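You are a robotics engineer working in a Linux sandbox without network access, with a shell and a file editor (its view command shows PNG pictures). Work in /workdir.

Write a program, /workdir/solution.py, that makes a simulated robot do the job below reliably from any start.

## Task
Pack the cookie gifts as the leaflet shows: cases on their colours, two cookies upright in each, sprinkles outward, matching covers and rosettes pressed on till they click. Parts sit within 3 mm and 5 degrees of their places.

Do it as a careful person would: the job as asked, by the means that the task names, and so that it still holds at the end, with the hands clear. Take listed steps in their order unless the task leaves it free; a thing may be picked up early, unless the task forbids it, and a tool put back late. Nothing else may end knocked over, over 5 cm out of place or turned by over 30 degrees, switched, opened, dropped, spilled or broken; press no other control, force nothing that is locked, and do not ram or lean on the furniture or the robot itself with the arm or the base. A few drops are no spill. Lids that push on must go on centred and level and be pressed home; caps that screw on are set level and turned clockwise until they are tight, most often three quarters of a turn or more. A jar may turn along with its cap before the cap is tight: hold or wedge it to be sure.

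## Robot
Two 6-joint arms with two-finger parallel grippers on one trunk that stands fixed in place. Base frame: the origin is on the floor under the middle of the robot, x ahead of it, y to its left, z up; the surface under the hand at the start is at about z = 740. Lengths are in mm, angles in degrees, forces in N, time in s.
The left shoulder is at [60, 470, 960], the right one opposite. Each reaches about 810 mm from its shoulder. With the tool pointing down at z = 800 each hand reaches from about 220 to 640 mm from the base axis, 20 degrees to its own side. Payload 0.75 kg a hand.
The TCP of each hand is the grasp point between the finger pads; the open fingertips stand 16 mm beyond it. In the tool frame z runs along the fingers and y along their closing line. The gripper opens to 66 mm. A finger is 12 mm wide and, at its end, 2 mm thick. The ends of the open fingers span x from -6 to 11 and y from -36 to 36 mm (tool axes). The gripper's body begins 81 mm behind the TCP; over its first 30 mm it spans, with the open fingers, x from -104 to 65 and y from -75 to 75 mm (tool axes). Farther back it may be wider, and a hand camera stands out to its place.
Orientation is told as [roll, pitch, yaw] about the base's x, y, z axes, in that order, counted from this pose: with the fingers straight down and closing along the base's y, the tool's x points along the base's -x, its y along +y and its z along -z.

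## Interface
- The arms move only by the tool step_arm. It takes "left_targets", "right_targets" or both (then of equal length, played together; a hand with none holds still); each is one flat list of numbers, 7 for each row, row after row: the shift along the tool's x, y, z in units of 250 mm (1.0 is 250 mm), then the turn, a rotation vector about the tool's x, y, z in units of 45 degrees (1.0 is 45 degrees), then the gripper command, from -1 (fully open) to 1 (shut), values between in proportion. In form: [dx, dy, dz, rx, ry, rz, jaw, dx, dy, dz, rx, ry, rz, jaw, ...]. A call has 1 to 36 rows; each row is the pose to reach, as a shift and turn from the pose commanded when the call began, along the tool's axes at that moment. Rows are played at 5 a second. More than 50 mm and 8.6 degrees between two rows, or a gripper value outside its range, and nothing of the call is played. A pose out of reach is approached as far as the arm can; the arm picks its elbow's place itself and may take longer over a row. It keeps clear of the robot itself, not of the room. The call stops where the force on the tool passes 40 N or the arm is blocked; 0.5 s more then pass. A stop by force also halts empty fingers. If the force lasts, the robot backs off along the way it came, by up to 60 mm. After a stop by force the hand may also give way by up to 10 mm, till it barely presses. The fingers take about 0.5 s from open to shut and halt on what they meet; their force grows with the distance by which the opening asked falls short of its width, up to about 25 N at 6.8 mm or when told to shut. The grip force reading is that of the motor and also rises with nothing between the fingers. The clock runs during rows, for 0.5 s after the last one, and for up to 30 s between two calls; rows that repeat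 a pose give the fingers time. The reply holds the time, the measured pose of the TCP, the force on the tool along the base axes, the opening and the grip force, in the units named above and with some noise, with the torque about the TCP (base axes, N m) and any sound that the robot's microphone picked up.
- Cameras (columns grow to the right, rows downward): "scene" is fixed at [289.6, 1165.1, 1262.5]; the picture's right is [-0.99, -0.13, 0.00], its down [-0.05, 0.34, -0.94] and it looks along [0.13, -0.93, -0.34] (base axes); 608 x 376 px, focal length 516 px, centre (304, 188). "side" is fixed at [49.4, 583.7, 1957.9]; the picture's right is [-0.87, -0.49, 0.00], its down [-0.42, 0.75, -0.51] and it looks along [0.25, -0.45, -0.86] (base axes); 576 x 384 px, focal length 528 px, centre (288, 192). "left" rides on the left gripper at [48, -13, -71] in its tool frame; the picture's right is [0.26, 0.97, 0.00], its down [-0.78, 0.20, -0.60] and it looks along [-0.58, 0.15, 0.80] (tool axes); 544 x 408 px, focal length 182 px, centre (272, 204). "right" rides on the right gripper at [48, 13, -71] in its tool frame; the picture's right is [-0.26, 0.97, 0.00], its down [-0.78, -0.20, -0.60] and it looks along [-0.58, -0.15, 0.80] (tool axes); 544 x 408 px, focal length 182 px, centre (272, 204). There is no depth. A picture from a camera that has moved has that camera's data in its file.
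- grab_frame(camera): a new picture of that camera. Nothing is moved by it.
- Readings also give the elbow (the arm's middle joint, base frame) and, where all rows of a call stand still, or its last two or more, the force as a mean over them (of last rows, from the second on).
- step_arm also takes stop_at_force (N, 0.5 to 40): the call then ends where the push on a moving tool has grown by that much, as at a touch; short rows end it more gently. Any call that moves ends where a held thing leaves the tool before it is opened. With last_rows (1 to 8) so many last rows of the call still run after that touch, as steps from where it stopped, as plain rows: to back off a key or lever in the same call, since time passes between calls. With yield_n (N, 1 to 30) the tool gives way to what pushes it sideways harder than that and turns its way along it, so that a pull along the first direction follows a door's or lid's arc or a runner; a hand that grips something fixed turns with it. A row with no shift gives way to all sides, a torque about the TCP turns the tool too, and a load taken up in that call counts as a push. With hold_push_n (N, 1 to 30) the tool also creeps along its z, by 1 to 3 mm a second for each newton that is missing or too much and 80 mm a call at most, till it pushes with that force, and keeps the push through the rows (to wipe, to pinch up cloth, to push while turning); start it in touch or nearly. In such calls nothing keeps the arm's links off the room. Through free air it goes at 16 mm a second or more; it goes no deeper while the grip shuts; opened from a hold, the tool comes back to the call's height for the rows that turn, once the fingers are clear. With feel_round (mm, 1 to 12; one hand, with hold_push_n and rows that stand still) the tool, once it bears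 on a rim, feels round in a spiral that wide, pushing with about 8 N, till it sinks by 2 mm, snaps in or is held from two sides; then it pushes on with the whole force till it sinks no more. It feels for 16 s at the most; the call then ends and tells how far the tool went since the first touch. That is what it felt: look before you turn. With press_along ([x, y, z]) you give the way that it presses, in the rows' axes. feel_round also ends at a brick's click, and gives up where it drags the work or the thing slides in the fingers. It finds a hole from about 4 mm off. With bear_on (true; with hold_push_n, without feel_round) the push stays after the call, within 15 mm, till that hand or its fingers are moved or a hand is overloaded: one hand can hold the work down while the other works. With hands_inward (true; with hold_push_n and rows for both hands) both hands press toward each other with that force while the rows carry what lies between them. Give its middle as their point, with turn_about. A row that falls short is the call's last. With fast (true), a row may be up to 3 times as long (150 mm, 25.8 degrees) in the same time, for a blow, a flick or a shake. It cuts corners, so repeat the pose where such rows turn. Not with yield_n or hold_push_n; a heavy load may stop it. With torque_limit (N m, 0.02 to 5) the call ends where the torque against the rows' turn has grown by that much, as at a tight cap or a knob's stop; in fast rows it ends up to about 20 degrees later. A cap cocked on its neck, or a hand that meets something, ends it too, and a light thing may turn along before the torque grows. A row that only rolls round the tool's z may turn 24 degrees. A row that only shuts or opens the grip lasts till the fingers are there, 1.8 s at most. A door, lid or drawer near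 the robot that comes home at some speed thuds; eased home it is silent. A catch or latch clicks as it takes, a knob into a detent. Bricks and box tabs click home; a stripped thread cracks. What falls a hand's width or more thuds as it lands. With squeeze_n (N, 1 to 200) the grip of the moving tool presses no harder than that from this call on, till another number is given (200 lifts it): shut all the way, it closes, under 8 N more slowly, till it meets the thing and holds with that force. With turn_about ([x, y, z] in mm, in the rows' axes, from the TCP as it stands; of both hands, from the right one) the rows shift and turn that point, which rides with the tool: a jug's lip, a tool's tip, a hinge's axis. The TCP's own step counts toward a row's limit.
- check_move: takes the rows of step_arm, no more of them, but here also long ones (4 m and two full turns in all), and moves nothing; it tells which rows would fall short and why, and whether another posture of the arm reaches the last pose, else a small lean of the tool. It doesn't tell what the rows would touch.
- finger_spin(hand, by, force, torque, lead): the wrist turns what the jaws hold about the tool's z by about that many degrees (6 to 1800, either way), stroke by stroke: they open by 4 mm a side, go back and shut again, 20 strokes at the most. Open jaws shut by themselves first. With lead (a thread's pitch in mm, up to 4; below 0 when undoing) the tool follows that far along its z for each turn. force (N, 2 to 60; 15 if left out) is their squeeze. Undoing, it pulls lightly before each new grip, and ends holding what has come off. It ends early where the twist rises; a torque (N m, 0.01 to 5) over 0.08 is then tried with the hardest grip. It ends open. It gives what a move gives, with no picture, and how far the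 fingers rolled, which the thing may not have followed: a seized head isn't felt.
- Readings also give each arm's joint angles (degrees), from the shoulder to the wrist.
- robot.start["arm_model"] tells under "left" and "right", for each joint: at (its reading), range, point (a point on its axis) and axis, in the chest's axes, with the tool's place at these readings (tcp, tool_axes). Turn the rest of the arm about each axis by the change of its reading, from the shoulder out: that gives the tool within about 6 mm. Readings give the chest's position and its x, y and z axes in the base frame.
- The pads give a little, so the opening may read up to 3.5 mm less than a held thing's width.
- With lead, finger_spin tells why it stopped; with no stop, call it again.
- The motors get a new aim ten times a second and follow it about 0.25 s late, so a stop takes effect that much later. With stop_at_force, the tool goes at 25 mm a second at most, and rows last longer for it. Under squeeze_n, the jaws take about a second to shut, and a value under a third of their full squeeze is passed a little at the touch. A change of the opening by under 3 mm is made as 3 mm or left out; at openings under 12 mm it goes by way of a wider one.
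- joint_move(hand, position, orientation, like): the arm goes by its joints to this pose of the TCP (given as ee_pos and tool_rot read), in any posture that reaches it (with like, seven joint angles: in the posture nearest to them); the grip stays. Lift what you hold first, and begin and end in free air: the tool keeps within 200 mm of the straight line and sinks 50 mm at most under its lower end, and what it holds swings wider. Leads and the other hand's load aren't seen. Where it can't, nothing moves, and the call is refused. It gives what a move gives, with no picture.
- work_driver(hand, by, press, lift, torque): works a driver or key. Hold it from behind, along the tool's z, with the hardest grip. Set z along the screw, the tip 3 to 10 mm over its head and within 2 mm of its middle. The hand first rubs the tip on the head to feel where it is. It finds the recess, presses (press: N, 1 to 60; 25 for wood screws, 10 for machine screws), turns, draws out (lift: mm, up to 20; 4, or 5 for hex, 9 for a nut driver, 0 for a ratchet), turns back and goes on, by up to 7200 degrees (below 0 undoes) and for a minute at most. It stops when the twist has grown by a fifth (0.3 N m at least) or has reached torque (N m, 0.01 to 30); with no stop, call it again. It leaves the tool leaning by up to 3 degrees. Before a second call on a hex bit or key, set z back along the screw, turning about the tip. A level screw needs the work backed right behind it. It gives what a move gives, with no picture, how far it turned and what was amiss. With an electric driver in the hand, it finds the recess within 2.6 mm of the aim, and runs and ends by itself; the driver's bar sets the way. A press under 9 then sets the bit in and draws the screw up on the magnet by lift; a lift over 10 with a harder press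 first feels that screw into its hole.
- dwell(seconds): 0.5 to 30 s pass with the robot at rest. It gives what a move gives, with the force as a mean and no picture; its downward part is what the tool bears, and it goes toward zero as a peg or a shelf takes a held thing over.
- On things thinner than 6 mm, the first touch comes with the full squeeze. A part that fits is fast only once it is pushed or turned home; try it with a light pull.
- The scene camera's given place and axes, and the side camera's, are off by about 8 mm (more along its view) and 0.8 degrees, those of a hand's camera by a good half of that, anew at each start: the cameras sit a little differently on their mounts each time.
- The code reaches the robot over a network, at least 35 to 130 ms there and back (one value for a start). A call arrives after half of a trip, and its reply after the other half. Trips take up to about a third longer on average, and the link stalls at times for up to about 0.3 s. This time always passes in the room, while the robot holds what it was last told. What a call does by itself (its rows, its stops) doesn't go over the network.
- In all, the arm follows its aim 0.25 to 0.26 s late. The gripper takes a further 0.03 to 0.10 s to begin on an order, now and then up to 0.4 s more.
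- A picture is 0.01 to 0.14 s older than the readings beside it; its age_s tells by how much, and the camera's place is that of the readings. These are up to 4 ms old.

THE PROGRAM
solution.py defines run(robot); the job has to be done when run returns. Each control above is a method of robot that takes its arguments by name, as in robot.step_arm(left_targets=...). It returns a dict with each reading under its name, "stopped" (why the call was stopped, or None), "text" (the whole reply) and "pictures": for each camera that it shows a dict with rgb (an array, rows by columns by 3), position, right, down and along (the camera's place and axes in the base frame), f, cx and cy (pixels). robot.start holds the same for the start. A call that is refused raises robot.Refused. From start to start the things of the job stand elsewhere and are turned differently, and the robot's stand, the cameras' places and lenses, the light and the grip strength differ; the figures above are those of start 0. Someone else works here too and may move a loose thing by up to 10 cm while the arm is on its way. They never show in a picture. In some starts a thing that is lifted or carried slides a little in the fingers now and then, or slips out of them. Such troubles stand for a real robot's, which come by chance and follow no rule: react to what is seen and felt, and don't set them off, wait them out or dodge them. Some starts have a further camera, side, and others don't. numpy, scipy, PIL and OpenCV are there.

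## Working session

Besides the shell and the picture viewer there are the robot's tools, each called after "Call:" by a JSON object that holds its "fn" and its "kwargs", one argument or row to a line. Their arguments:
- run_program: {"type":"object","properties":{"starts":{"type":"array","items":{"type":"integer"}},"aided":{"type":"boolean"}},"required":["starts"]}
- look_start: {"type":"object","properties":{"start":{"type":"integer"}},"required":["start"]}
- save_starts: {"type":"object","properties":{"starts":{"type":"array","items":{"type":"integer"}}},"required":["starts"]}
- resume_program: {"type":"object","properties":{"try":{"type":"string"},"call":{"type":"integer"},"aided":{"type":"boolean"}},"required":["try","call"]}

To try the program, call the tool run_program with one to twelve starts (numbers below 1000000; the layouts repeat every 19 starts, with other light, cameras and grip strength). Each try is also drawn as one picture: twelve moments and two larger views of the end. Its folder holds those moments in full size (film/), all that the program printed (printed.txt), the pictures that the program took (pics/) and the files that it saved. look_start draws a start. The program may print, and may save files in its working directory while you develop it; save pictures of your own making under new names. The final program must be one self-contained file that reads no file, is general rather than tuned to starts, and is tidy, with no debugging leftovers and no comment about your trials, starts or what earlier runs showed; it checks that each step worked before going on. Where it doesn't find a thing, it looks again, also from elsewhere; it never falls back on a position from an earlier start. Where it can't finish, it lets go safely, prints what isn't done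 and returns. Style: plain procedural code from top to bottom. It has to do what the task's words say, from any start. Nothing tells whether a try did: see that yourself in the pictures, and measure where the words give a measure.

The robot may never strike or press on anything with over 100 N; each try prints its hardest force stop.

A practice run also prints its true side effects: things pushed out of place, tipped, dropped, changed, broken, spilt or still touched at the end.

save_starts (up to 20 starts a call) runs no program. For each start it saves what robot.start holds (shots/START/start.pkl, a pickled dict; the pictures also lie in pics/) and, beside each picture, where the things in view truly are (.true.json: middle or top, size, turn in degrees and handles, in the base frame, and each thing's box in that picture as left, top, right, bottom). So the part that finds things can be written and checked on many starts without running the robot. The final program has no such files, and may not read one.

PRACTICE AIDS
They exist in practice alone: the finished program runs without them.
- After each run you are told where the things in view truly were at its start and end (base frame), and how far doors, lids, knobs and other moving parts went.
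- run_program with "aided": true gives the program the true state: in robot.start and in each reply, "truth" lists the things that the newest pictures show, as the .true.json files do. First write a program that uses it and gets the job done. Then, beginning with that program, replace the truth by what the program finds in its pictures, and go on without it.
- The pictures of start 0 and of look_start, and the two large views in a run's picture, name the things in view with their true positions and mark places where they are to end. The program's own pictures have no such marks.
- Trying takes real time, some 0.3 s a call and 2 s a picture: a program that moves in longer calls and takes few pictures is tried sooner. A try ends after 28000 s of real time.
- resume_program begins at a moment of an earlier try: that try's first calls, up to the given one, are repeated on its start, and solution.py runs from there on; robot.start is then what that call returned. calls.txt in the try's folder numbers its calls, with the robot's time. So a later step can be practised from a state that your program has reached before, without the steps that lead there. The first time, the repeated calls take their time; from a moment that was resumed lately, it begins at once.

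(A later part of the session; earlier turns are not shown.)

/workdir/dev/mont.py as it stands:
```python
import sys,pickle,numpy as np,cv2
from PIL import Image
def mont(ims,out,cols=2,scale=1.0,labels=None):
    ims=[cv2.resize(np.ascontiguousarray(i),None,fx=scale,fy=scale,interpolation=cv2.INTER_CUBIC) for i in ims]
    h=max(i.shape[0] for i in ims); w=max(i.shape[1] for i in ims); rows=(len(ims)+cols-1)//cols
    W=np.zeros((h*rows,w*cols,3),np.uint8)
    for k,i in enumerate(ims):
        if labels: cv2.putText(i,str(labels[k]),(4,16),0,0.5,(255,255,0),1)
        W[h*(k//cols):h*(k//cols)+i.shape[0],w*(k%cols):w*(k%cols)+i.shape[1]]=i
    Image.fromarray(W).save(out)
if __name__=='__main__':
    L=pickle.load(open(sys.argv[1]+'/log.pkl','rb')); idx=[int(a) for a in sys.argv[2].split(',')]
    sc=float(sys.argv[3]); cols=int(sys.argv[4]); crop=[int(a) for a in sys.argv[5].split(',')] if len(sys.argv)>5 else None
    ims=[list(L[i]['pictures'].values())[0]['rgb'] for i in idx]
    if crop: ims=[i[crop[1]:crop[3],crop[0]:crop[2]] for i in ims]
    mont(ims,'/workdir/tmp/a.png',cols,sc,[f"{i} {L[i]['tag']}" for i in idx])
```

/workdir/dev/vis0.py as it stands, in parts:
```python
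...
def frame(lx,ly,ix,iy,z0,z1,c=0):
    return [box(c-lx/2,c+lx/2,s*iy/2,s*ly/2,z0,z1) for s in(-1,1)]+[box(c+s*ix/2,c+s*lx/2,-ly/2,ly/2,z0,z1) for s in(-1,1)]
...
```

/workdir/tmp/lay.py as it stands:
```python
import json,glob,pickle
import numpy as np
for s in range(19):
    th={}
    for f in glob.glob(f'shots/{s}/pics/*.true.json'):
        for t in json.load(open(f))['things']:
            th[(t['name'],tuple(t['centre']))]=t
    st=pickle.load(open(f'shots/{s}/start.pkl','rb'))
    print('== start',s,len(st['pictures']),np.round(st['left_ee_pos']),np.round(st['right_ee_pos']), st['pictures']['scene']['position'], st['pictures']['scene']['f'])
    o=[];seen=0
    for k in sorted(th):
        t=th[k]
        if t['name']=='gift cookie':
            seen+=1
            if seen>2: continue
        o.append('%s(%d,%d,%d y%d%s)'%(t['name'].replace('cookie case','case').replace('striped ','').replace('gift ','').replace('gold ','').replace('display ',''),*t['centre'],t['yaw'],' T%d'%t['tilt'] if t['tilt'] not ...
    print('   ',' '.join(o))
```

View /workdir/start0/pics/000_side.png

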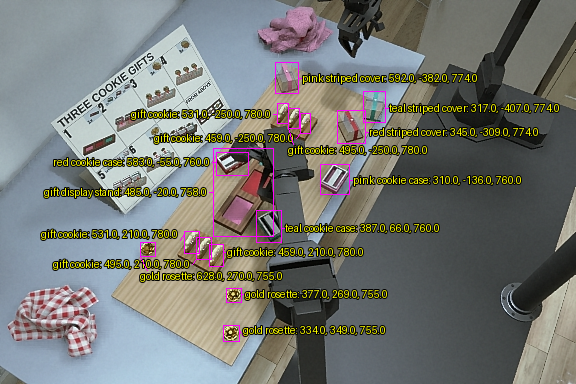

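View /workdir/start0/pics/000_scene.png

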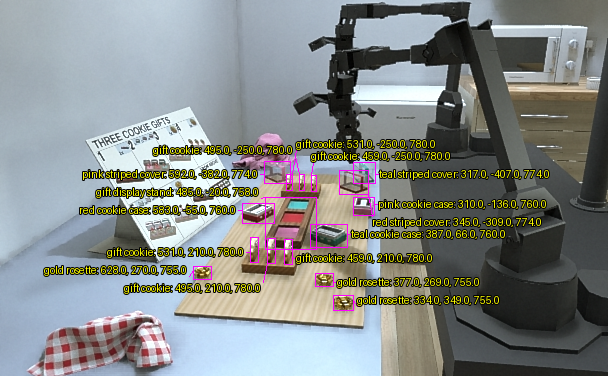

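```bash
cd /workdir; python tmp/lay.py | head -80; python - <<'E'
import pickle
L=pickle.load(open('runs/002_start0/log.pkl','rb'))
for i,d in enumerate(L): print(i,d['tag'],list(d['pictures']))
E
python dev/mont.py runs/002_start0 3,5 2 1
```

```text
== start 0 4 [346.  65. 960.] [ 363. -325. 1058.] [ 289.6 1165.1 1262.5] 516.5
    cookie(459,-250,780 y-90) cookie(459,210,780 y-90) stand(485,-20,758 y-90) rosette(334,349,755 y25) rosette(377,269,755 y8) rosette(628,270,755 y-71) pink case(310,-136,760 y87) pink cover(592,-382,774 y-45) red case(583,-55,760 y-116) red cover(345,-309,774 y-42) teal case(387,66,760 y-29) teal cover(317,-407,774 y-73)
== start 1 4 [387. 154. 962.] [ 363. -205.  997.] [ 152.5 -802.8 1133.3] 516.5
    cookie(459,-150,780 y-90) cookie(459,310,780 y-90) stand(544,103,758 y114) rosette(348,350,755 y-16) rosette(626,346,755 y20) rosette(646,468,752 y-41 T18) pink case(307,-10,760 y78) pink cover(448,-349,774 y90) red case(356,209,760 y-170) red cover(603,-236,774 y-16) teal case(379,107,760 y125) teal cover(322,-337,774 y40)
== start 2 4 [350.  34. 959.] [ 390. -326.  984.] [  153.  -1317.7  1390.4] 516.5
    cookie(453,137,780 y-89) cookie(460,-323,780 y-89) stand(482,-92,758 y-89) rosette(299,292,755 y21) rosette(495,233,755 y5) rosette(507,296,755 y96) pink case(316,-189,760 y-121) pink cover(486,-549,771 y87 T8) red case(581,-12,760 y-91) red cover(656,-437,772 y-170 T9) teal case(330,-83,760 y104) teal cover(344,-413,774 y62)
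== start 3 4 [349.  45. 959.] [ 412. -434. 1032.] [  55.8 -922.5 1209.4] 485.0
    cookie(459,-300,780 y-90) cookie(459,160,780 y-90) stand(485,-70,758 y-90) rosette(324,238,755 y112) rosette(612,265,755 y-2) rosette(682,210,747 y-115) pink case(342,-288,760 y-97) pink cover(425,-535,770 y-95 T7) red case(595,-21,760 y-31) red cover(648,-362,772 y-117 T10) teal case(322,154,760 y51) teal cover(329,-439,774 y81)
== start 4 4 [ 264.  117. 1084.] [ 400. -230. 1024.] [ 255.5  930.1 1098.2] 495.6
    cookie(459,-150,780 y-90) cookie(459,310,780 y-90) stand(533,63,758 y83) rosette(297,346,755 y-1) rosette(444,432,755 y-164) rosette(630,444,755 y-159) pink case(335,-3,760 y89) pink cover(322,-342,774 y88) red case(384,261,760 y132) red cover(665,-307,771 y120 T7) teal case(388,127,760 y34) teal cover(386,-246,774 y113)
== start 5 4 [342.  85. 982.] [ 416. -334. 1010.] [  17.1 -878.5 1065.6] 516.5
    cookie(459,-250,780 y-90) cookie(459,210,780 y-90) stand(485,-20,758 y-90) rosette(484,310,755 y-113) rosette(631,325,755 y133) rosette(645,262,752 y-161 T19) pink case(582,-57,760 y-13) pink cover(473,-476,770 y179 T10) red case(349,219,760 y129) red cover(667,-284,770 y-80 T10) teal case(387,-47,760 y38) teal cover(306,-362,774 y97)
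== start 6 4 [ 285.   46. 1044.] [ 430. -269. 1013.] [  134.2 -1274.2  1246. ] 516.5
    cookie(460,208,780 y-89) cookie(470,-252,780 y-89) stand(491,-22,758 y-89) rosette(352,318,755 y29) rosette(609,249,755 y-157) rosette(626,337,755 y-45) pink case(351,-278,760 y77) pink cover(379,-374,774 y-82) red case(333,218,760 y43) red cover(627,-295,774 y154) teal case(594,76,760 y69) teal cover(349,-479,770 y174 T10)
== start 7 4 [ 327.  132. 1012.] [ 332. -116.  987.] [  78.3 1178.8 1340.7] 516.5
    cookie(454,-145,780 y-91) cookie(463,315,780 y-91) stand(485,85,758 y-91) rosette(373,451,755 y46) rosette(385,345,755 y-153) rosette(582,430,755 y-55) pink case(323,-157,760 y-103) pink cover(469,-342,774 y-92) red case(318,248,760 y63) red cover(618,-265,774 y-102) teal case(349,97,760 y60) teal cover(328,-314,774 y94)
== start 8 4 [ 349.   43. 1016.] [ 327. -261. 1048.] [ 329.3  809.3 1088.8] 465.2
    cookie(455,-252,780 y-91) cookie(460,208,780 y-91) stand(483,-22,758 y-91) rosette(327,312,755 y22) rosette(549,299,755 y-161) rosette(619,266,755 y121) pink case(318,-219,760 y-134) pink cover(462,-448,774 y104) red case(345,141,760 y96) red cover(598,-325,774 y-75) teal case(389,-31,760 y178) teal cover(595,-421,774 y73)
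== start 9 4 [ 288.   -0. 1034.] [ 360. -408. 1027.] [ 100.2  742.5 1123.9] 446.2
    cookie(409,-300,780 y-90) cookie(409,160,780 y-90) stand(450,-97,758 y93) rosette(277,297,755 y66) rosette(406,251,755 y-176) rosette(552,197,755 y97) pink case(335,-237,760 y-126) pink cover(414,-481,774 y92) red case(278,64,760 y-178) red cover(606,-324,771 y109 T9) teal case(295,-50,760 y113) teal cover(494,-475,774 y10)
== start 10 4 [ 333.  116. 1040.] [ 348. -231. 1075.] [ 120.1 -777.7 1248.9] 516.5
    cookie(461,-238,780 y-90) cookie(461,222,780 y-90) stand(426,62,758 y176) rosette(348,282,755 y102) rosette(365,340,755 y127) rosette(483,299,755 y88) pink case(338,-142,760 y-80) pink cover(532,-379,774 y-11) red case(602,-35,760 y8) red cover(655,-318,772 y-168 T8) teal case(345,214,760 y-7) teal cover(357,-335,774 y-141)
== start 11 4 [ 327.  134. 1056.] [ 274.  -90. 1084.] [ 114.4  947.2 1093.9] 475.4
    cookie(409,-100,780 y-90) cookie(409,360,780 y-90) stand(407,99,758 y170) rosette(373,503,755 y-70) rosette(416,435,755 y2) rosette(597,379,752 y161 T18) pink case(283,-143,760 y-127) pink cover(452,-279,774 y-9) red case(465,236,760 y-96) red cover(562,-260,774 y25) teal case(557,227,760 y131) teal cover(273,-267,774 y-76)
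== start 12 4 [345.  65. 960.] [ 460. -320.  984.] [  200.6 -1218.2  1201.5] 516.5
    cookie(409,-200,780 y-90) cookie(409,260,780 y-90) stand(435,30,758 y-90) rosette(268,283,755 y-23) rosette(497,342,755 y-114) rosette(576,334,755 y180) pink case(264,-103,760 y174) pink cover(560,-146,774 y-118) red case(337,223,760 y-103) red cover(316,-290,774 y-152) teal case(268,53,760 y-32) teal cover(602,-313,772 y122 T9)
== start 13 4 [347.  62. 990.] [ 356. -218. 1036.] [ 210.8 -860.2 1268.2] 448.0
    cookie(461,-245,780 y-90) cookie(462,215,780 y-90) stand(488,-15,758 y-90) rosette(336,348,755 y-96) rosette(459,312,755 y-10) rosette(522,299,755 y-81) pink case(339,-246,760 y-64) pink cover(666,-291,770 y-177 T7) red case(610,136,760 y129) red cover(645,-378,773 y141 T10) teal case(319,7,760 y-14) teal cover(373,-430,774 y85)
== start 14 4 [ 279.   75. 1046.] [ 361. -210. 1050.] [ 105.   887.7 1214.8] 476.3
    cookie(448,296,780 y-89) cookie(455,-164,780 y-89) stand(478,67,758 y-89) rosette(336,413,755 y-145) rosette(479,380,755 y-117) rosette(598,366,755 y113) pink case(376,-66,760 y-15) pink cover(613,-200,774 y-145) red case(336,67,760 y105) red cover(350,-319,774 y-100) teal case(317,273,760 y-123) teal cover(371,-221,774 y-24)
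== start 15 4 [ 341.   90. 1035.] [ 384. -298. 1032.] [ 249.4 -971.1 1220.3] 466.4
    cookie(459,-250,780 y-90) cookie(459,210,780 y-90) stand(485,-20,758 y-90) rosette(365,323,755 y-135) rosette(455,317,755 y-174) rosette(681,305,747 y-14) pink case(343,-265,760 y-85) pink cover(490,-475,771 y45 T7) red case(577,-13,760 y91) red cover(663,-368,770 y-102 T11) teal case(327,14,760 y-90) teal cover(365,-525,766 y17)
== start 16 4 [348.  48. 960.] [ 388. -288. 1038.] [ 160.9 -890.1 1168.4] 516.5
    cookie(460,-243,780 y-91) cookie(470,217,780 y-91) stand(491,-14,758 y-91) rosette(362,263,755 y-98) rosette(561,292,755 y73) rosette(638,288,755 y-58) pink case(328,-246,760 y-77) pink cover(479,-442,774 y-14) red case(386,205,760 y-1) red cover(563,-380,774 y-91) teal case(341,-13,760 y103) teal cover(650,-335,772 y136 T8)
== start 17 4 [ 348.   52. 1020.] [ 449. -330. 1015.] [ 197.7 -838.9 1229.1] 458.5
    cookie(454,-238,780 y-90) cookie(455,222,780 y-90) stand(481,-8,758 y-90) rosette(299,363,755 y85) rosette(321,272,755 y130) rosette(502,327,755 y-27) pink case(359,-227,760 y-27) pink cover(516,-344,774 y-34) red case(360,4,760 y117) red cover(652,-311,771 y-30 T7) teal case(603,-25,760 y118) teal cover(347,-378,774 y57)
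== start 18 4 [346.  64. 994.] [ 444. -309. 1026.] [ 246.9 -936.1 1120. ] 516.5
    cookie(453,-203,780 y-90) cookie(453,257,780 y-90) stand(540,18,758 y-111) rosette(302,394,755 y143) rosette(348,322,755 y-167) rosette(486,382,755 y18) pink case(324,-236,760 y-111) pink cover(580,-339,774 y-173) red case(607,226,760 y-15) red cover(496,-432,771 y-67 T7) teal case(306,37,760 y-77) teal cover(339,-390,774 y130)
0 move []
1 pic ['left']
2 move []
3 leaflet ['left']
4 move []
5 leaflet ['left']
6 move []
7 move []
8 case ['left']
9 move []
10 case ['left']
11 move []
12 case ['left']
13 move []
14 move []
15 stand ['left']
16 move []
17 stand ['left']
18 move []
19 move []
20 cookie ['left']
21 move []
22 cookie ['left']
23 move []
24 move []
25 cookie ['left']
26 move []
27 move []
28 rosette ['left']
29 move []
30 rosette ['left']
31 move []
32 move []
33 cover ['right']
34 move []
35 cover ['right']
36 move []
37 cover ['right']
38 move []
```

View /workdir/tmp/a.png

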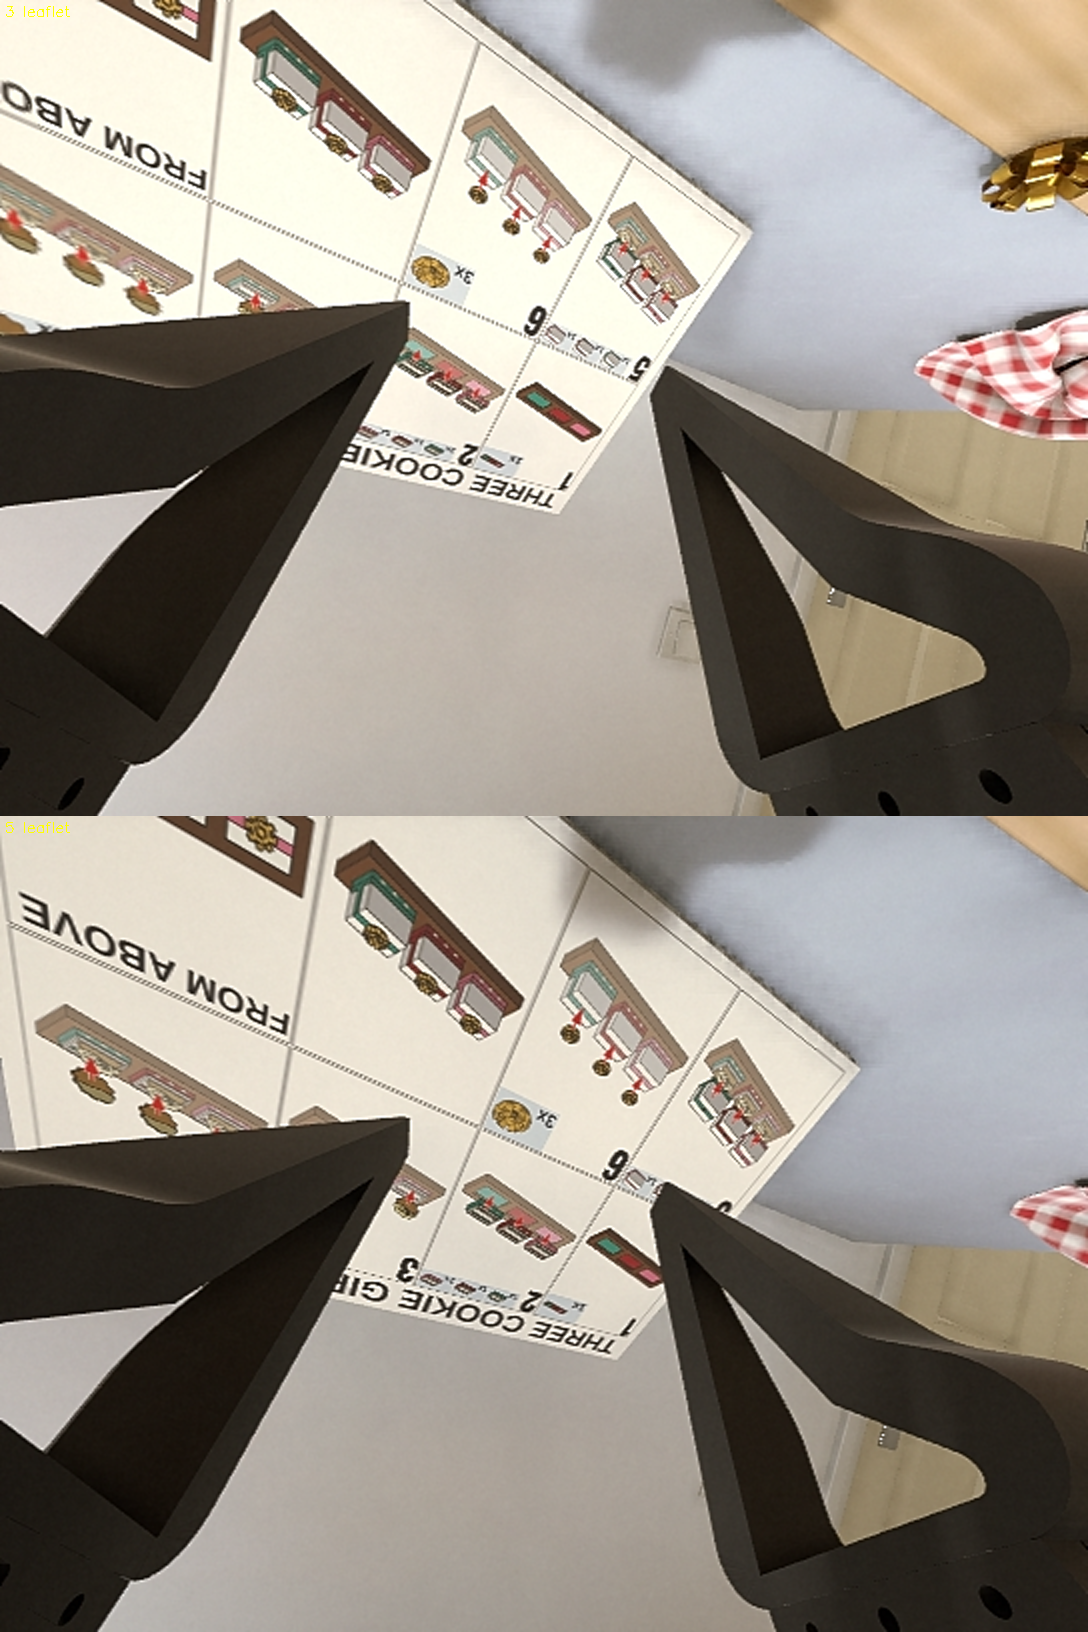

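```bash
cd /workdir; ls runs/004_start1 runs/004_start1/pics | head -30; head -8 runs/004_start1/calls.txt; cat runs/004_start1/pics/$(ls runs/004_start1/pics | grep json | sed -n 7p) | head -c 700; df -h /workdir | tail -1; python - <<'E'
import pickle
s=pickle.load(open('shots/3/start.pkl','rb'))
print(s.keys()); print({k:v for k,v in s['pictures']['left'].items() if k!='rgb'})
import json
t=json.load(open([f for f in __import__('glob').glob('shots/3/pics/*side.true.json')][0]))
print(json.dumps(t)[:1500])
E
```

```text
runs/004_start1:
calls.txt
film
film.png
log.pkl
pics
printed.txt
solution.py

runs/004_start1/pics:
000_left.json
000_left.png
000_right.json
000_right.png
000_scene.json
000_scene.png
000_side.json
000_side.png
002_left.json
002_left.png
004_left.json
004_left.png
007_left.json
007_left.png
009_left.json
009_left.png
011_left.json
011_left.png
014_right.json
014_right.png
1 1.8 s step_arm
2 1.8 s grab_frame
3 3.6 s step_arm
4 3.6 s grab_frame
5 5.4 s step_arm
6 5.4 s grab_frame
7 7.2 s step_arm
8 7.2 s grab_frame
{"position": [338.5, 141.4, 1032.7], "right": [-0.2521, 0.9677, 0.0119], "down": [0.7829, 0.1966, 0.5902], "along": [0.5687, 0.1581, -0.8071], "f": 182.5, "cx": 272.0, "cy": 204.0, "age_s": 0.105}/dev/vda        252G  1.6G   80G   2% /
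dict_keys(['stopped', 'text', 'time', 'left_ee_pos', 'left_tool_rot', 'left_ft_force', 'left_moment', 'left_width', 'left_grip_force', 'left_joint angles', 'left_elbow', 'right_ee_pos', 'right_tool_rot', 'right_ft_force', 'right_moment', 'right_width', 'right_grip_force', 'right_joint angles', 'right_elbow', 'chest position', 'chest axes', 'pictures', 'arm_model'])
{'position': array([ 300.4,   31.2, 1030.2]), 'right': array([-0.2515,  0.9678,  0.0156]), 'down': array([0.7824, 0.1938, 0.5918]), 'along': array([ 0.5697,  0.161 , -0.8059]), 'f': 182.5, 'cx': 272.0, 'cy': 204.0, 'age_s': 0.045}
{"time_s": 0.0, "things": [{"name": "gift display stand", "centre": [485.0, -70.0, 758.0], "size": [290.0, 84.0, 20.0], "yaw": -90.0, "tilt": 0, "foot_top_z": [748.0, 768.0], "box": [247, 168, 312, 261]}, {"name": "pink cookie case", "centre": [342.0, -288.0, 760.0], "size": [71.0, 51.0, 24.0], "yaw": -97.0, "tilt": 0, "foot_top_z": [748.0, 772.0]}, {"name": "gift cookie", "centre": [459.0, 160.0, 780.0], "size": [54.0, 54.0, 8.0], "yaw": -90.0, "tilt": 90, "foot_top_z": [753.0, 807.0], "box": [256, 270, 266, 295]}, {"name": "gift cookie", "centre": [459.0, -300.0, 780.0], "size": [54.0, 54.0, 8.0], "yaw": -90.0, "tilt": 90, "foot_top_z": [753.0, 807.0], "box": [311, 135, 319, 155]}, {"name": "red cookie case", "centre": [595.0, -21.0, 760.0], "size": [71.0, 51.0, 24.0], "yaw": -31.0, "tilt": 0, "foot_top_z": [748.0, 772.0], "box": [219, 199, 252, 230]}, {"name": "gift cookie", "centre": [495.0, 160.0, 780.0], "size": [54.0, 54.0, 8.0], "yaw": -90.0, "tilt": 90, "foot_top_z": [753.0, 807.0], "box": [241, 267, 252, 291]}, {"name": "gift cookie", "centre": [495.0, -300.0, 780.0], "size": [54.0, 54.0, 8.0], "yaw": -90.0, "tilt": 90, "foot_top_z": [753.0, 807.0], "box": [299, 132, 307, 150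]}, {"name": "teal cookie case", "centre": [322.0, 154.0, 760.0], "size": [71.0, 51.0, 24.0], "yaw": 51.0, "tilt": 0, "foot_top_z": [748.0, 772.0], "box": [300, 285, 338, 320]}, {"name": "gift cookie", "centre": [531.0, 160.0, 780.0], "size": [54.0, 54.0, 8.0], "yaw": -90.0, "tilt": 90, "foot_to
```

```bash
mkdir -p /workdir/src; cd /workdir; cat > src/a_geometry.py <<'E'
"""Packs three cookie gifts: cases, cookies, covers and rosettes, in the leaflet's order.

Lengths are in mm and angles in degrees. A pose is a 4 x 4 matrix in the base frame.
"""
import itertools

import cv2
import numpy as np
from scipy.spatial.transform import Rotation


# ---------------------------------------------------------------- geometry

def pose(position=(0, 0, 0), turn=(0, 0, 0)):
    """The pose with this position and this rotation vector."""
    T = np.eye(4)
    T[:3, :3] = cv2.Rodrigues(np.radians(np.array(turn, float)))[0]
    T[:3, 3] = position
    return T


def shift(x=0.0, y=0.0, z=0.0):
    return pose((x, y, z))


def spin(x=0.0, y=0.0, z=0.0):
    return pose(turn=(x, y, z))


def twist(step):
    return pose(step[:3], step[3:6])


def untwist(T):
    return np.r_[T[:3, 3], Rotation.from_matrix(T[:3, :3]).as_rotvec(degrees=True)]


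def inv(T):
    U = np.eye(4)
    U[:3, :3] = T[:3, :3].T
    U[:3, 3] = -T[:3, :3].T @ T[:3, 3]
    return U


def carry(T, points):
    return np.asarray(points, float) @ T[:3, :3].T + T[:3, 3]


def norm(v):
    return np.linalg.norm(v, axis=-1)


def unit(v):
    return v / (norm(v)[..., None] + 1e-12)


def apart(A, B):
    """Distance and angle between two poses."""
    d = untwist(inv(A) @ B)
    return norm(d[:3]), norm(d[3:])


def yaw_of(T):
    return np.degrees(np.arctan2(T[1, 0], T[0, 0]))


def tilt_of(T):
    return np.degrees(np.arccos(np.clip(T[2, 2], -1, 1)))


def level(x, y, z, yaw):
    return pose((x, y, z), (0, 0, yaw))


def wrap(angle, period=360):
    return (angle + period / 2) % period - period / 2


def numeric_jacobian(function, x, step=0.01):
    value = function(x)
    return value, np.array([(function(x + step * e) - value) / step for e in np.eye(len(x))]).T
E
cat > src/b_arm.py <<'E'


# ---------------------------------------------------------------- arms

HANDS = ("left", "right")
SIDE = {"left": 1.0, "right": -1.0}
SHOULDER = {hand: np.array([60.0, 470.0 * SIDE[hand], 960.0]) for hand in HANDS}
UPPER_ARM, ELBOW_BEND = np.hypot(60, 300), np.degrees(np.arctan2(60, 300))
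FOREARM, HAND_LENGTH = 300.0, 199.7
REACH = 594.0                                       # shoulder to wrist, with some bend left
JOINT_LOW = np.array([-135, -100, 15, -110, 12, -168])
JOINT_HIGH = np.array([135, 68, 172, 110, 121, 168])
FRICTION = np.array([0.1, 0.65, 0.4, 0.15, 0.25, 0.15])
SAG = np.array([0.0, -0.2, 0.0, 0.0, 0.0, 0.0])
DOWN = spin(y=180)                                  # fingers down, closing along the base's y
OPEN = 66.0

ROBOT = {}
ARM = {}


def forward(hand, q):
    """The tool's pose at these joint angles."""
    upper = shift(*SHOULDER[hand]) @ spin(z=q[0]) @ spin(y=q[1])
    wrist = upper @ pose((60, 0, 300), (0, q[2], 0)) @ pose((0, 0, FOREARM), (0, 0, q[3]))
    return wrist @ spin(y=q[4]) @ pose((0, 0, HAND_LENGTH), (0, 0, q[5]))


def wrist_of(T):
    return T[:3, 3] - HAND_LENGTH * T[:3, 2]


def inverse(hand, T):
    """The joint angles for a pose; the arm is taken as straight if it is too far."""
    d = wrist_of(T) - SHOULDER[hand]
    span = min(norm(d), UPPER_ARM + FOREARM - 0.01)
    bend = np.arccos((span ** 2 - UPPER_ARM ** 2 - FOREARM ** 2) / (2 * UPPER_ARM * FOREARM))
    rise = np.arccos((UPPER_ARM ** 2 + span ** 2 - FOREARM ** 2) / (2 * UPPER_ARM * span))
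    q = np.degrees([np.arctan2(d[1], d[0]), np.arctan2(norm(d[:2]), d[2]) - rise, bend])
    q += [0, -ELBOW_BEND, ELBOW_BEND]
    M = inv(spin(z=q[0]) @ spin(y=q[1] + q[2])) @ T
    wrist = [np.arctan2(M[1, 2], M[0, 2]), np.arccos(np.clip(M[2, 2], -1, 1)), np.arctan2(M[2, 1], -M[2, 0])]
    return np.r_[q, np.degrees(wrist)]


def reachable(hand, T):
    if norm(wrist_of(T) - SHOULDER[hand]) > REACH:
        return False
    q = inverse(hand, T) - ARM[hand]["offset"]
    return bool(np.all(q > JOINT_LOW) and np.all(q < JOINT_HIGH))


def take_readings(reply):
    for hand in HANDS:
        T = shift(*reply[hand + "_ee_pos"])
        T[:3, :3] = Rotation.from_euler("xyz", reply[hand + "_tool_rot"], degrees=True).as_matrix()
        ARM[hand].update(q=inverse(hand, T @ DOWN), width=float(reply[hand + "_width"]))
    return reply


def tool_pose(hand):
    """Where the tool truly is: the motors' readings with the calibrated offsets."""
    return forward(hand, ARM[hand]["q"] + ARM[hand]["offset"])


def restate_aim(hand):
    """Commands the present pose outright, so that the pose that rows count from is known."""
    arm = ARM[hand]
    T = forward(hand, arm["q"] + arm["sag"])
    angles = Rotation.from_matrix((T @ DOWN)[:3, :3]).as_euler("xyz", degrees=True)
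    take_readings(ROBOT["link"].joint_move(hand=hand, position=T[:3, 3].tolist(), orientation=angles.tolist()))
    arm.update(aim=T, lag=arm["sag"].copy())


def play(hand, aims, **options):
    """Plays joint aims as rows of step_arm. Returns the last reply."""
    arm = ARM[hand]
    poses, last = [], inverse(hand, arm["aim"])
    for q in aims:
        far, turned = apart(forward(hand, last), forward(hand, q))
        parts = int(max(far / 46, turned / 8.0)) + 1
        poses += [forward(hand, last + (q - last) * (k + 1) / parts) for k in range(parts)]
        last = q
    for first in range(0, len(poses), 36):
        batch = poses[first:first + 36]
        rows = [np.r_[untwist(inv(arm["aim"]) @ T) / np.repeat([250, 45], 3), 1 - 2 * arm["jaw"] / OPEN]
                for T in batch]
        reply = take_readings(ROBOT["link"].step_arm(**{hand + "_targets": np.ravel(rows).tolist()}, **options))
        if reply["stopped"]:
            arm["aim"] = forward(hand, arm["q"])
            break
        arm["aim"] = batch[-1]
    return reply


def path_to(hand, start, goal, stride):
    """Joint angles along a straight line of the wrist, slow at both ends."""
    A, B = forward(hand, start), forward(hand, goal)
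    far, turned = apart(A, B)
    count = int(1.25 * max(far / stride, max(turned, abs(goal[5] - start[5])) / 7.0)) + 1
    path = []
    for t in np.arange(1, count + 1) / count:
        t = (t + t * t * (3 - 2 * t)) / 2
        axis = unit(A[:3, 2] * (1 - t) + B[:3, 2] * t)
        across = unit(np.cross([0.0, 1.0, 0.0], axis))
        T = np.eye(4)
        T[:3] = np.c_[across, np.cross(axis, across), axis,
                      wrist_of(A) * (1 - t) + wrist_of(B) * t + HAND_LENGTH * axis]
        path.append(np.r_[inverse(hand, T)[:5], start[5] * (1 - t) + goal[5] * t])
    return path


def move(hand, *goals, stride=38.0, free=True, **options):
    """Moves the tool through true poses; each joint's aim leads by what its friction takes."""
    arm = ARM[hand]
    path = [arm["q"]]
    for goal in goals:
        path += path_to(hand, path[-1], inverse(hand, goal) - arm["offset"], stride)
    aims = []
    for before, after in zip(path, path[1:]):
        going = abs(after - before) > (0.04 if len(path) == 2 else 0.01)
        arm["lag"] = np.where(going, arm["sag"] + np.sign(after - before) * arm["friction"], arm["lag"])
        aims.append(after + arm["lag"])
    reply = play(hand, aims + aims[-1:], **options)
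    if free and not reply["stopped"]:
        learn_friction(arm, np.sign(path[-1] - path[-2]), path[-1] - path[0], path[-1] - arm["q"])
    return reply


def learn_friction(arm, way, travel, short):
    slid = (way * travel > 0.5) & (abs(short) < 1.0)
    arm["sag"] += 0.3 * short * slid
    arm["friction"] = np.clip(arm["friction"] + 0.2 * short * way * slid, 0.3 * FRICTION, 2.5 * FRICTION)


def set_jaw(hand, opening, **options):
    ARM[hand]["jaw"] = float(np.clip(opening, 0, OPEN))
    return play(hand, [inverse(hand, ARM[hand]["aim"])], **options)


def start_arms(robot):
    ROBOT["link"] = robot
    for hand in HANDS:
        ARM[hand] = dict(offset=np.zeros(6), sag=SAG.copy(), friction=FRICTION.copy(), jaw=OPEN)
    take_readings(robot.start)
    for hand in HANDS:
        ARM[hand]["given_mount"] = inv(tool_pose(hand)) @ camera_pose(robot.start["pictures"][hand])
        ARM[hand]["mount"] = ARM[hand]["given_mount"]
        restate_aim(hand)


def camera_pose(picture):
    T = shift(*picture["position"])
    T[:3, :3] = Rotation.from_matrix(np.c_[picture["right"], picture["down"], picture["along"]]).as_matrix()
    return T
E
cat > dev/rec.py <<'E'


# ======== development wrapper
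import pickle as _pk, copy as _cp, time as _tm, builtins as _bi, traceback as _tb
_LOG=[]; _SNAP={}; _TXT=[]
def say(*a): _TXT.append('[%d] '%len(_LOG)+' '.join(str(x) for x in a))
class _Rec:
    def __init__(s,r): s._r=r; s.start=r.start; s.Refused=r.Refused
    def __getattr__(s,n):
        def f(**kw):
            try: r=getattr(s._r,n)(**kw)
            except s.Refused as e:
                _LOG.append((n,kw,{'refused':str(e)})); raise
            d={k:v for k,v in r.items() if k!='pictures'}; d['pictures']={c:{k:v for k,v in p.items() if k!='rgb'} for c,p in r.get('pictures',{}).items()}
            _LOG.append((n,kw,d))
            if 'truth' in r: ROBOT['truth']=r['truth']
            return r
        return f
def snap(tag):
    _SNAP[len(_LOG)]=(tag,_pk.dumps({k:globals()[k] for k in STATE_NAMES if k in globals()}))
STATE_NAMES=['ARM','THINGS','WORK']
_main=run
def run(robot):
    np.set_printoptions(precision=2,suppress=True,linewidth=200)
    ROBOT['truth']=robot.start.get('truth')
    try: _main(_Rec(robot))
    except Exception: print(_tb.format_exc()[-900:])
    finally:
        st={k:v for k,v in robot.start.items() if k!='pictures'}; st['pictures']={c:{k:v for k,v in p.items() if k!='rgb'} for c,p in robot.start.get('pictures',{}).items()}
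        _pk.dump(dict(start=st,log=_LOG,snap=_SNAP),open('log.pkl','wb')); open('say.txt','w').write('\n'.join(_TXT)+'\n')
E
cat > dev/x1.py <<'E'

def tp(x,y,z,yaw,lean=0,toward=0):
    # lean: tip away from the wrist along the direction 'toward'
    ax=np.array([np.sin(np.radians(toward)),-np.cos(np.radians(toward)),0])*lean
    return shift(x,y,z)@pose(turn=ax)@spin(z=yaw)@DOWN
def run(robot):
    start_arms(robot)
    P=lambda h:tp(250,SIDE[h]*480,1010,0)
    for h in HANDS:
        s=SIDE[h]; o=[k for k in HANDS if k!=h][0]
        move(o,P(o))
        for (x,y,z,yaw,lean,tw) in [(420,120,1010,0,0,0),(500,330,1000,-10,5,0),(540,100,960,-85,20,-40),(400,60,980,-120,5,-50),(430,200,990,60,10,0),(330,330,990,0,-10,0),(400,170,900,-40,0,0)]:
            T=tp(x,s*y,z,s*yaw,lean,s*tw); say(h,reachable(h,T),inverse(h,T))
            move(h,T); robot.grab_frame(camera=h); say(untwist(inv(T)@tool_pose(h)))
        # precision test
        for (x,y,yaw) in [(340,0,90),(340,92,-90),(330,-60,90),(500,230,90),(350,300,0)]:
            T=tp(x,s*y,870,s*yaw,12 if y<0 else 0,-90*s)
            if not reachable(h,T): say('skip',inverse(h,T)); continue
            move(h,shift(z=45)@T@shift(x=-50)); move(h,shift(z=10)@T,stride=15); E=[untwist(inv(shift(z=10)@T)@tool_pose(h))[:3]]
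            for k in range(3): move(h,shift(z=10)@T); E.append(untwist(inv(shift(z=10)@T)@tool_pose(h))[:3])
            for k in (7,4,0): move(h,shift(z=k)@T,stride=3); E.append(untwist(inv(shift(z=k)@T)@tool_pose(h))[:3])
            move(h,shift(z=20)@T,stride=10); E.append(untwist(inv(shift(z=20)@T)@tool_pose(h))[:3])
            say('prec',h,' '.join(str(np.round(e,1)) for e in E))
        say(ARM[h]['sag'],ARM[h]['friction'])
E
cat > mk.sh <<'E'
#!/bin/bash
# usage: mk.sh extra files...
cd /workdir; cat src/*.py "$@" dev/rec.py > solution.py; python -m py_compile solution.py && wc -l solution.py
E
chmod +x mk.sh; ./mk.sh dev/x1.py; python - <<'E'
exec(open('/workdir/solution.py').read())
ARM.update({h:dict(offset=np.zeros(6)) for h in HANDS}); np.set_printoptions(precision=1,suppress=True)
h='left'; s=1
for (x,y,z,yaw,lean,tw) in [(420,120,1010,0,0,0),(500,330,1000,-10,5,0),(540,100,960,-85,20,-40),(400,60,980,-120,5,-50),(430,200,990,60,10,0),(330,330,990,0,-10,0),(400,170,900,-40,0,0),(250,480,1010,0,0,0),(340,0,870,90,0,0),(340,0,870,-90,0,0),(330,-60,870,90,12,-90),(500,230,870,90,0,0),(500,230,870,-90,0,0)]:
    T=tp(x,s*y,z,s*yaw,lean,s*tw); q=inverse(h,T); print(reachable(h,T),q,np.abs(forward(h,q)-T).max().round(3),norm(wrist_of(T)-SHOULDER[h]).round())
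E
```

```text
290 solution.py
True [-44.2  30.2  55.8   0.   93.9 -44.2] 0.0 561.0
True [-18.3  17.3  78.3   1.6  79.6  -8.6] 0.0 505.0
True [-37.3  39.7  51.2  -1.   69.1  47.9] 0.0 570.0
True [-50.3  33.4  56.3   0.   85.3  69.7] 0.0 560.0
True [ -38.8   14.8   84.5    6.5   73.  -100.3] 0.0 487.0
True [-24.7  -2.8 107.5  -4.2  84.5 -23.9] 0.0 405.0
True [-41.4  23.5  88.2   0.   68.2  -1.4] 0.0 474.0
True [  3.  -31.9 128.9  -0.   83.    3. ] 0.0 314.0
True [ -59.2   44.6   57.2    0.    78.1 -149.2] 0.0 558.0
True [-59.2  44.6  57.2  -0.   78.1  30.8] 0.0 558.0
True [ -61.1   47.8   52.1   -6.2   69.7 -149.5] 0.0 568.0
True [ -28.6   34.6   75.6    0.    69.8 -118.6] 0.0 513.0
True [-28.6  34.6  75.6  -0.   69.8  61.4] 0.0 513.0
```

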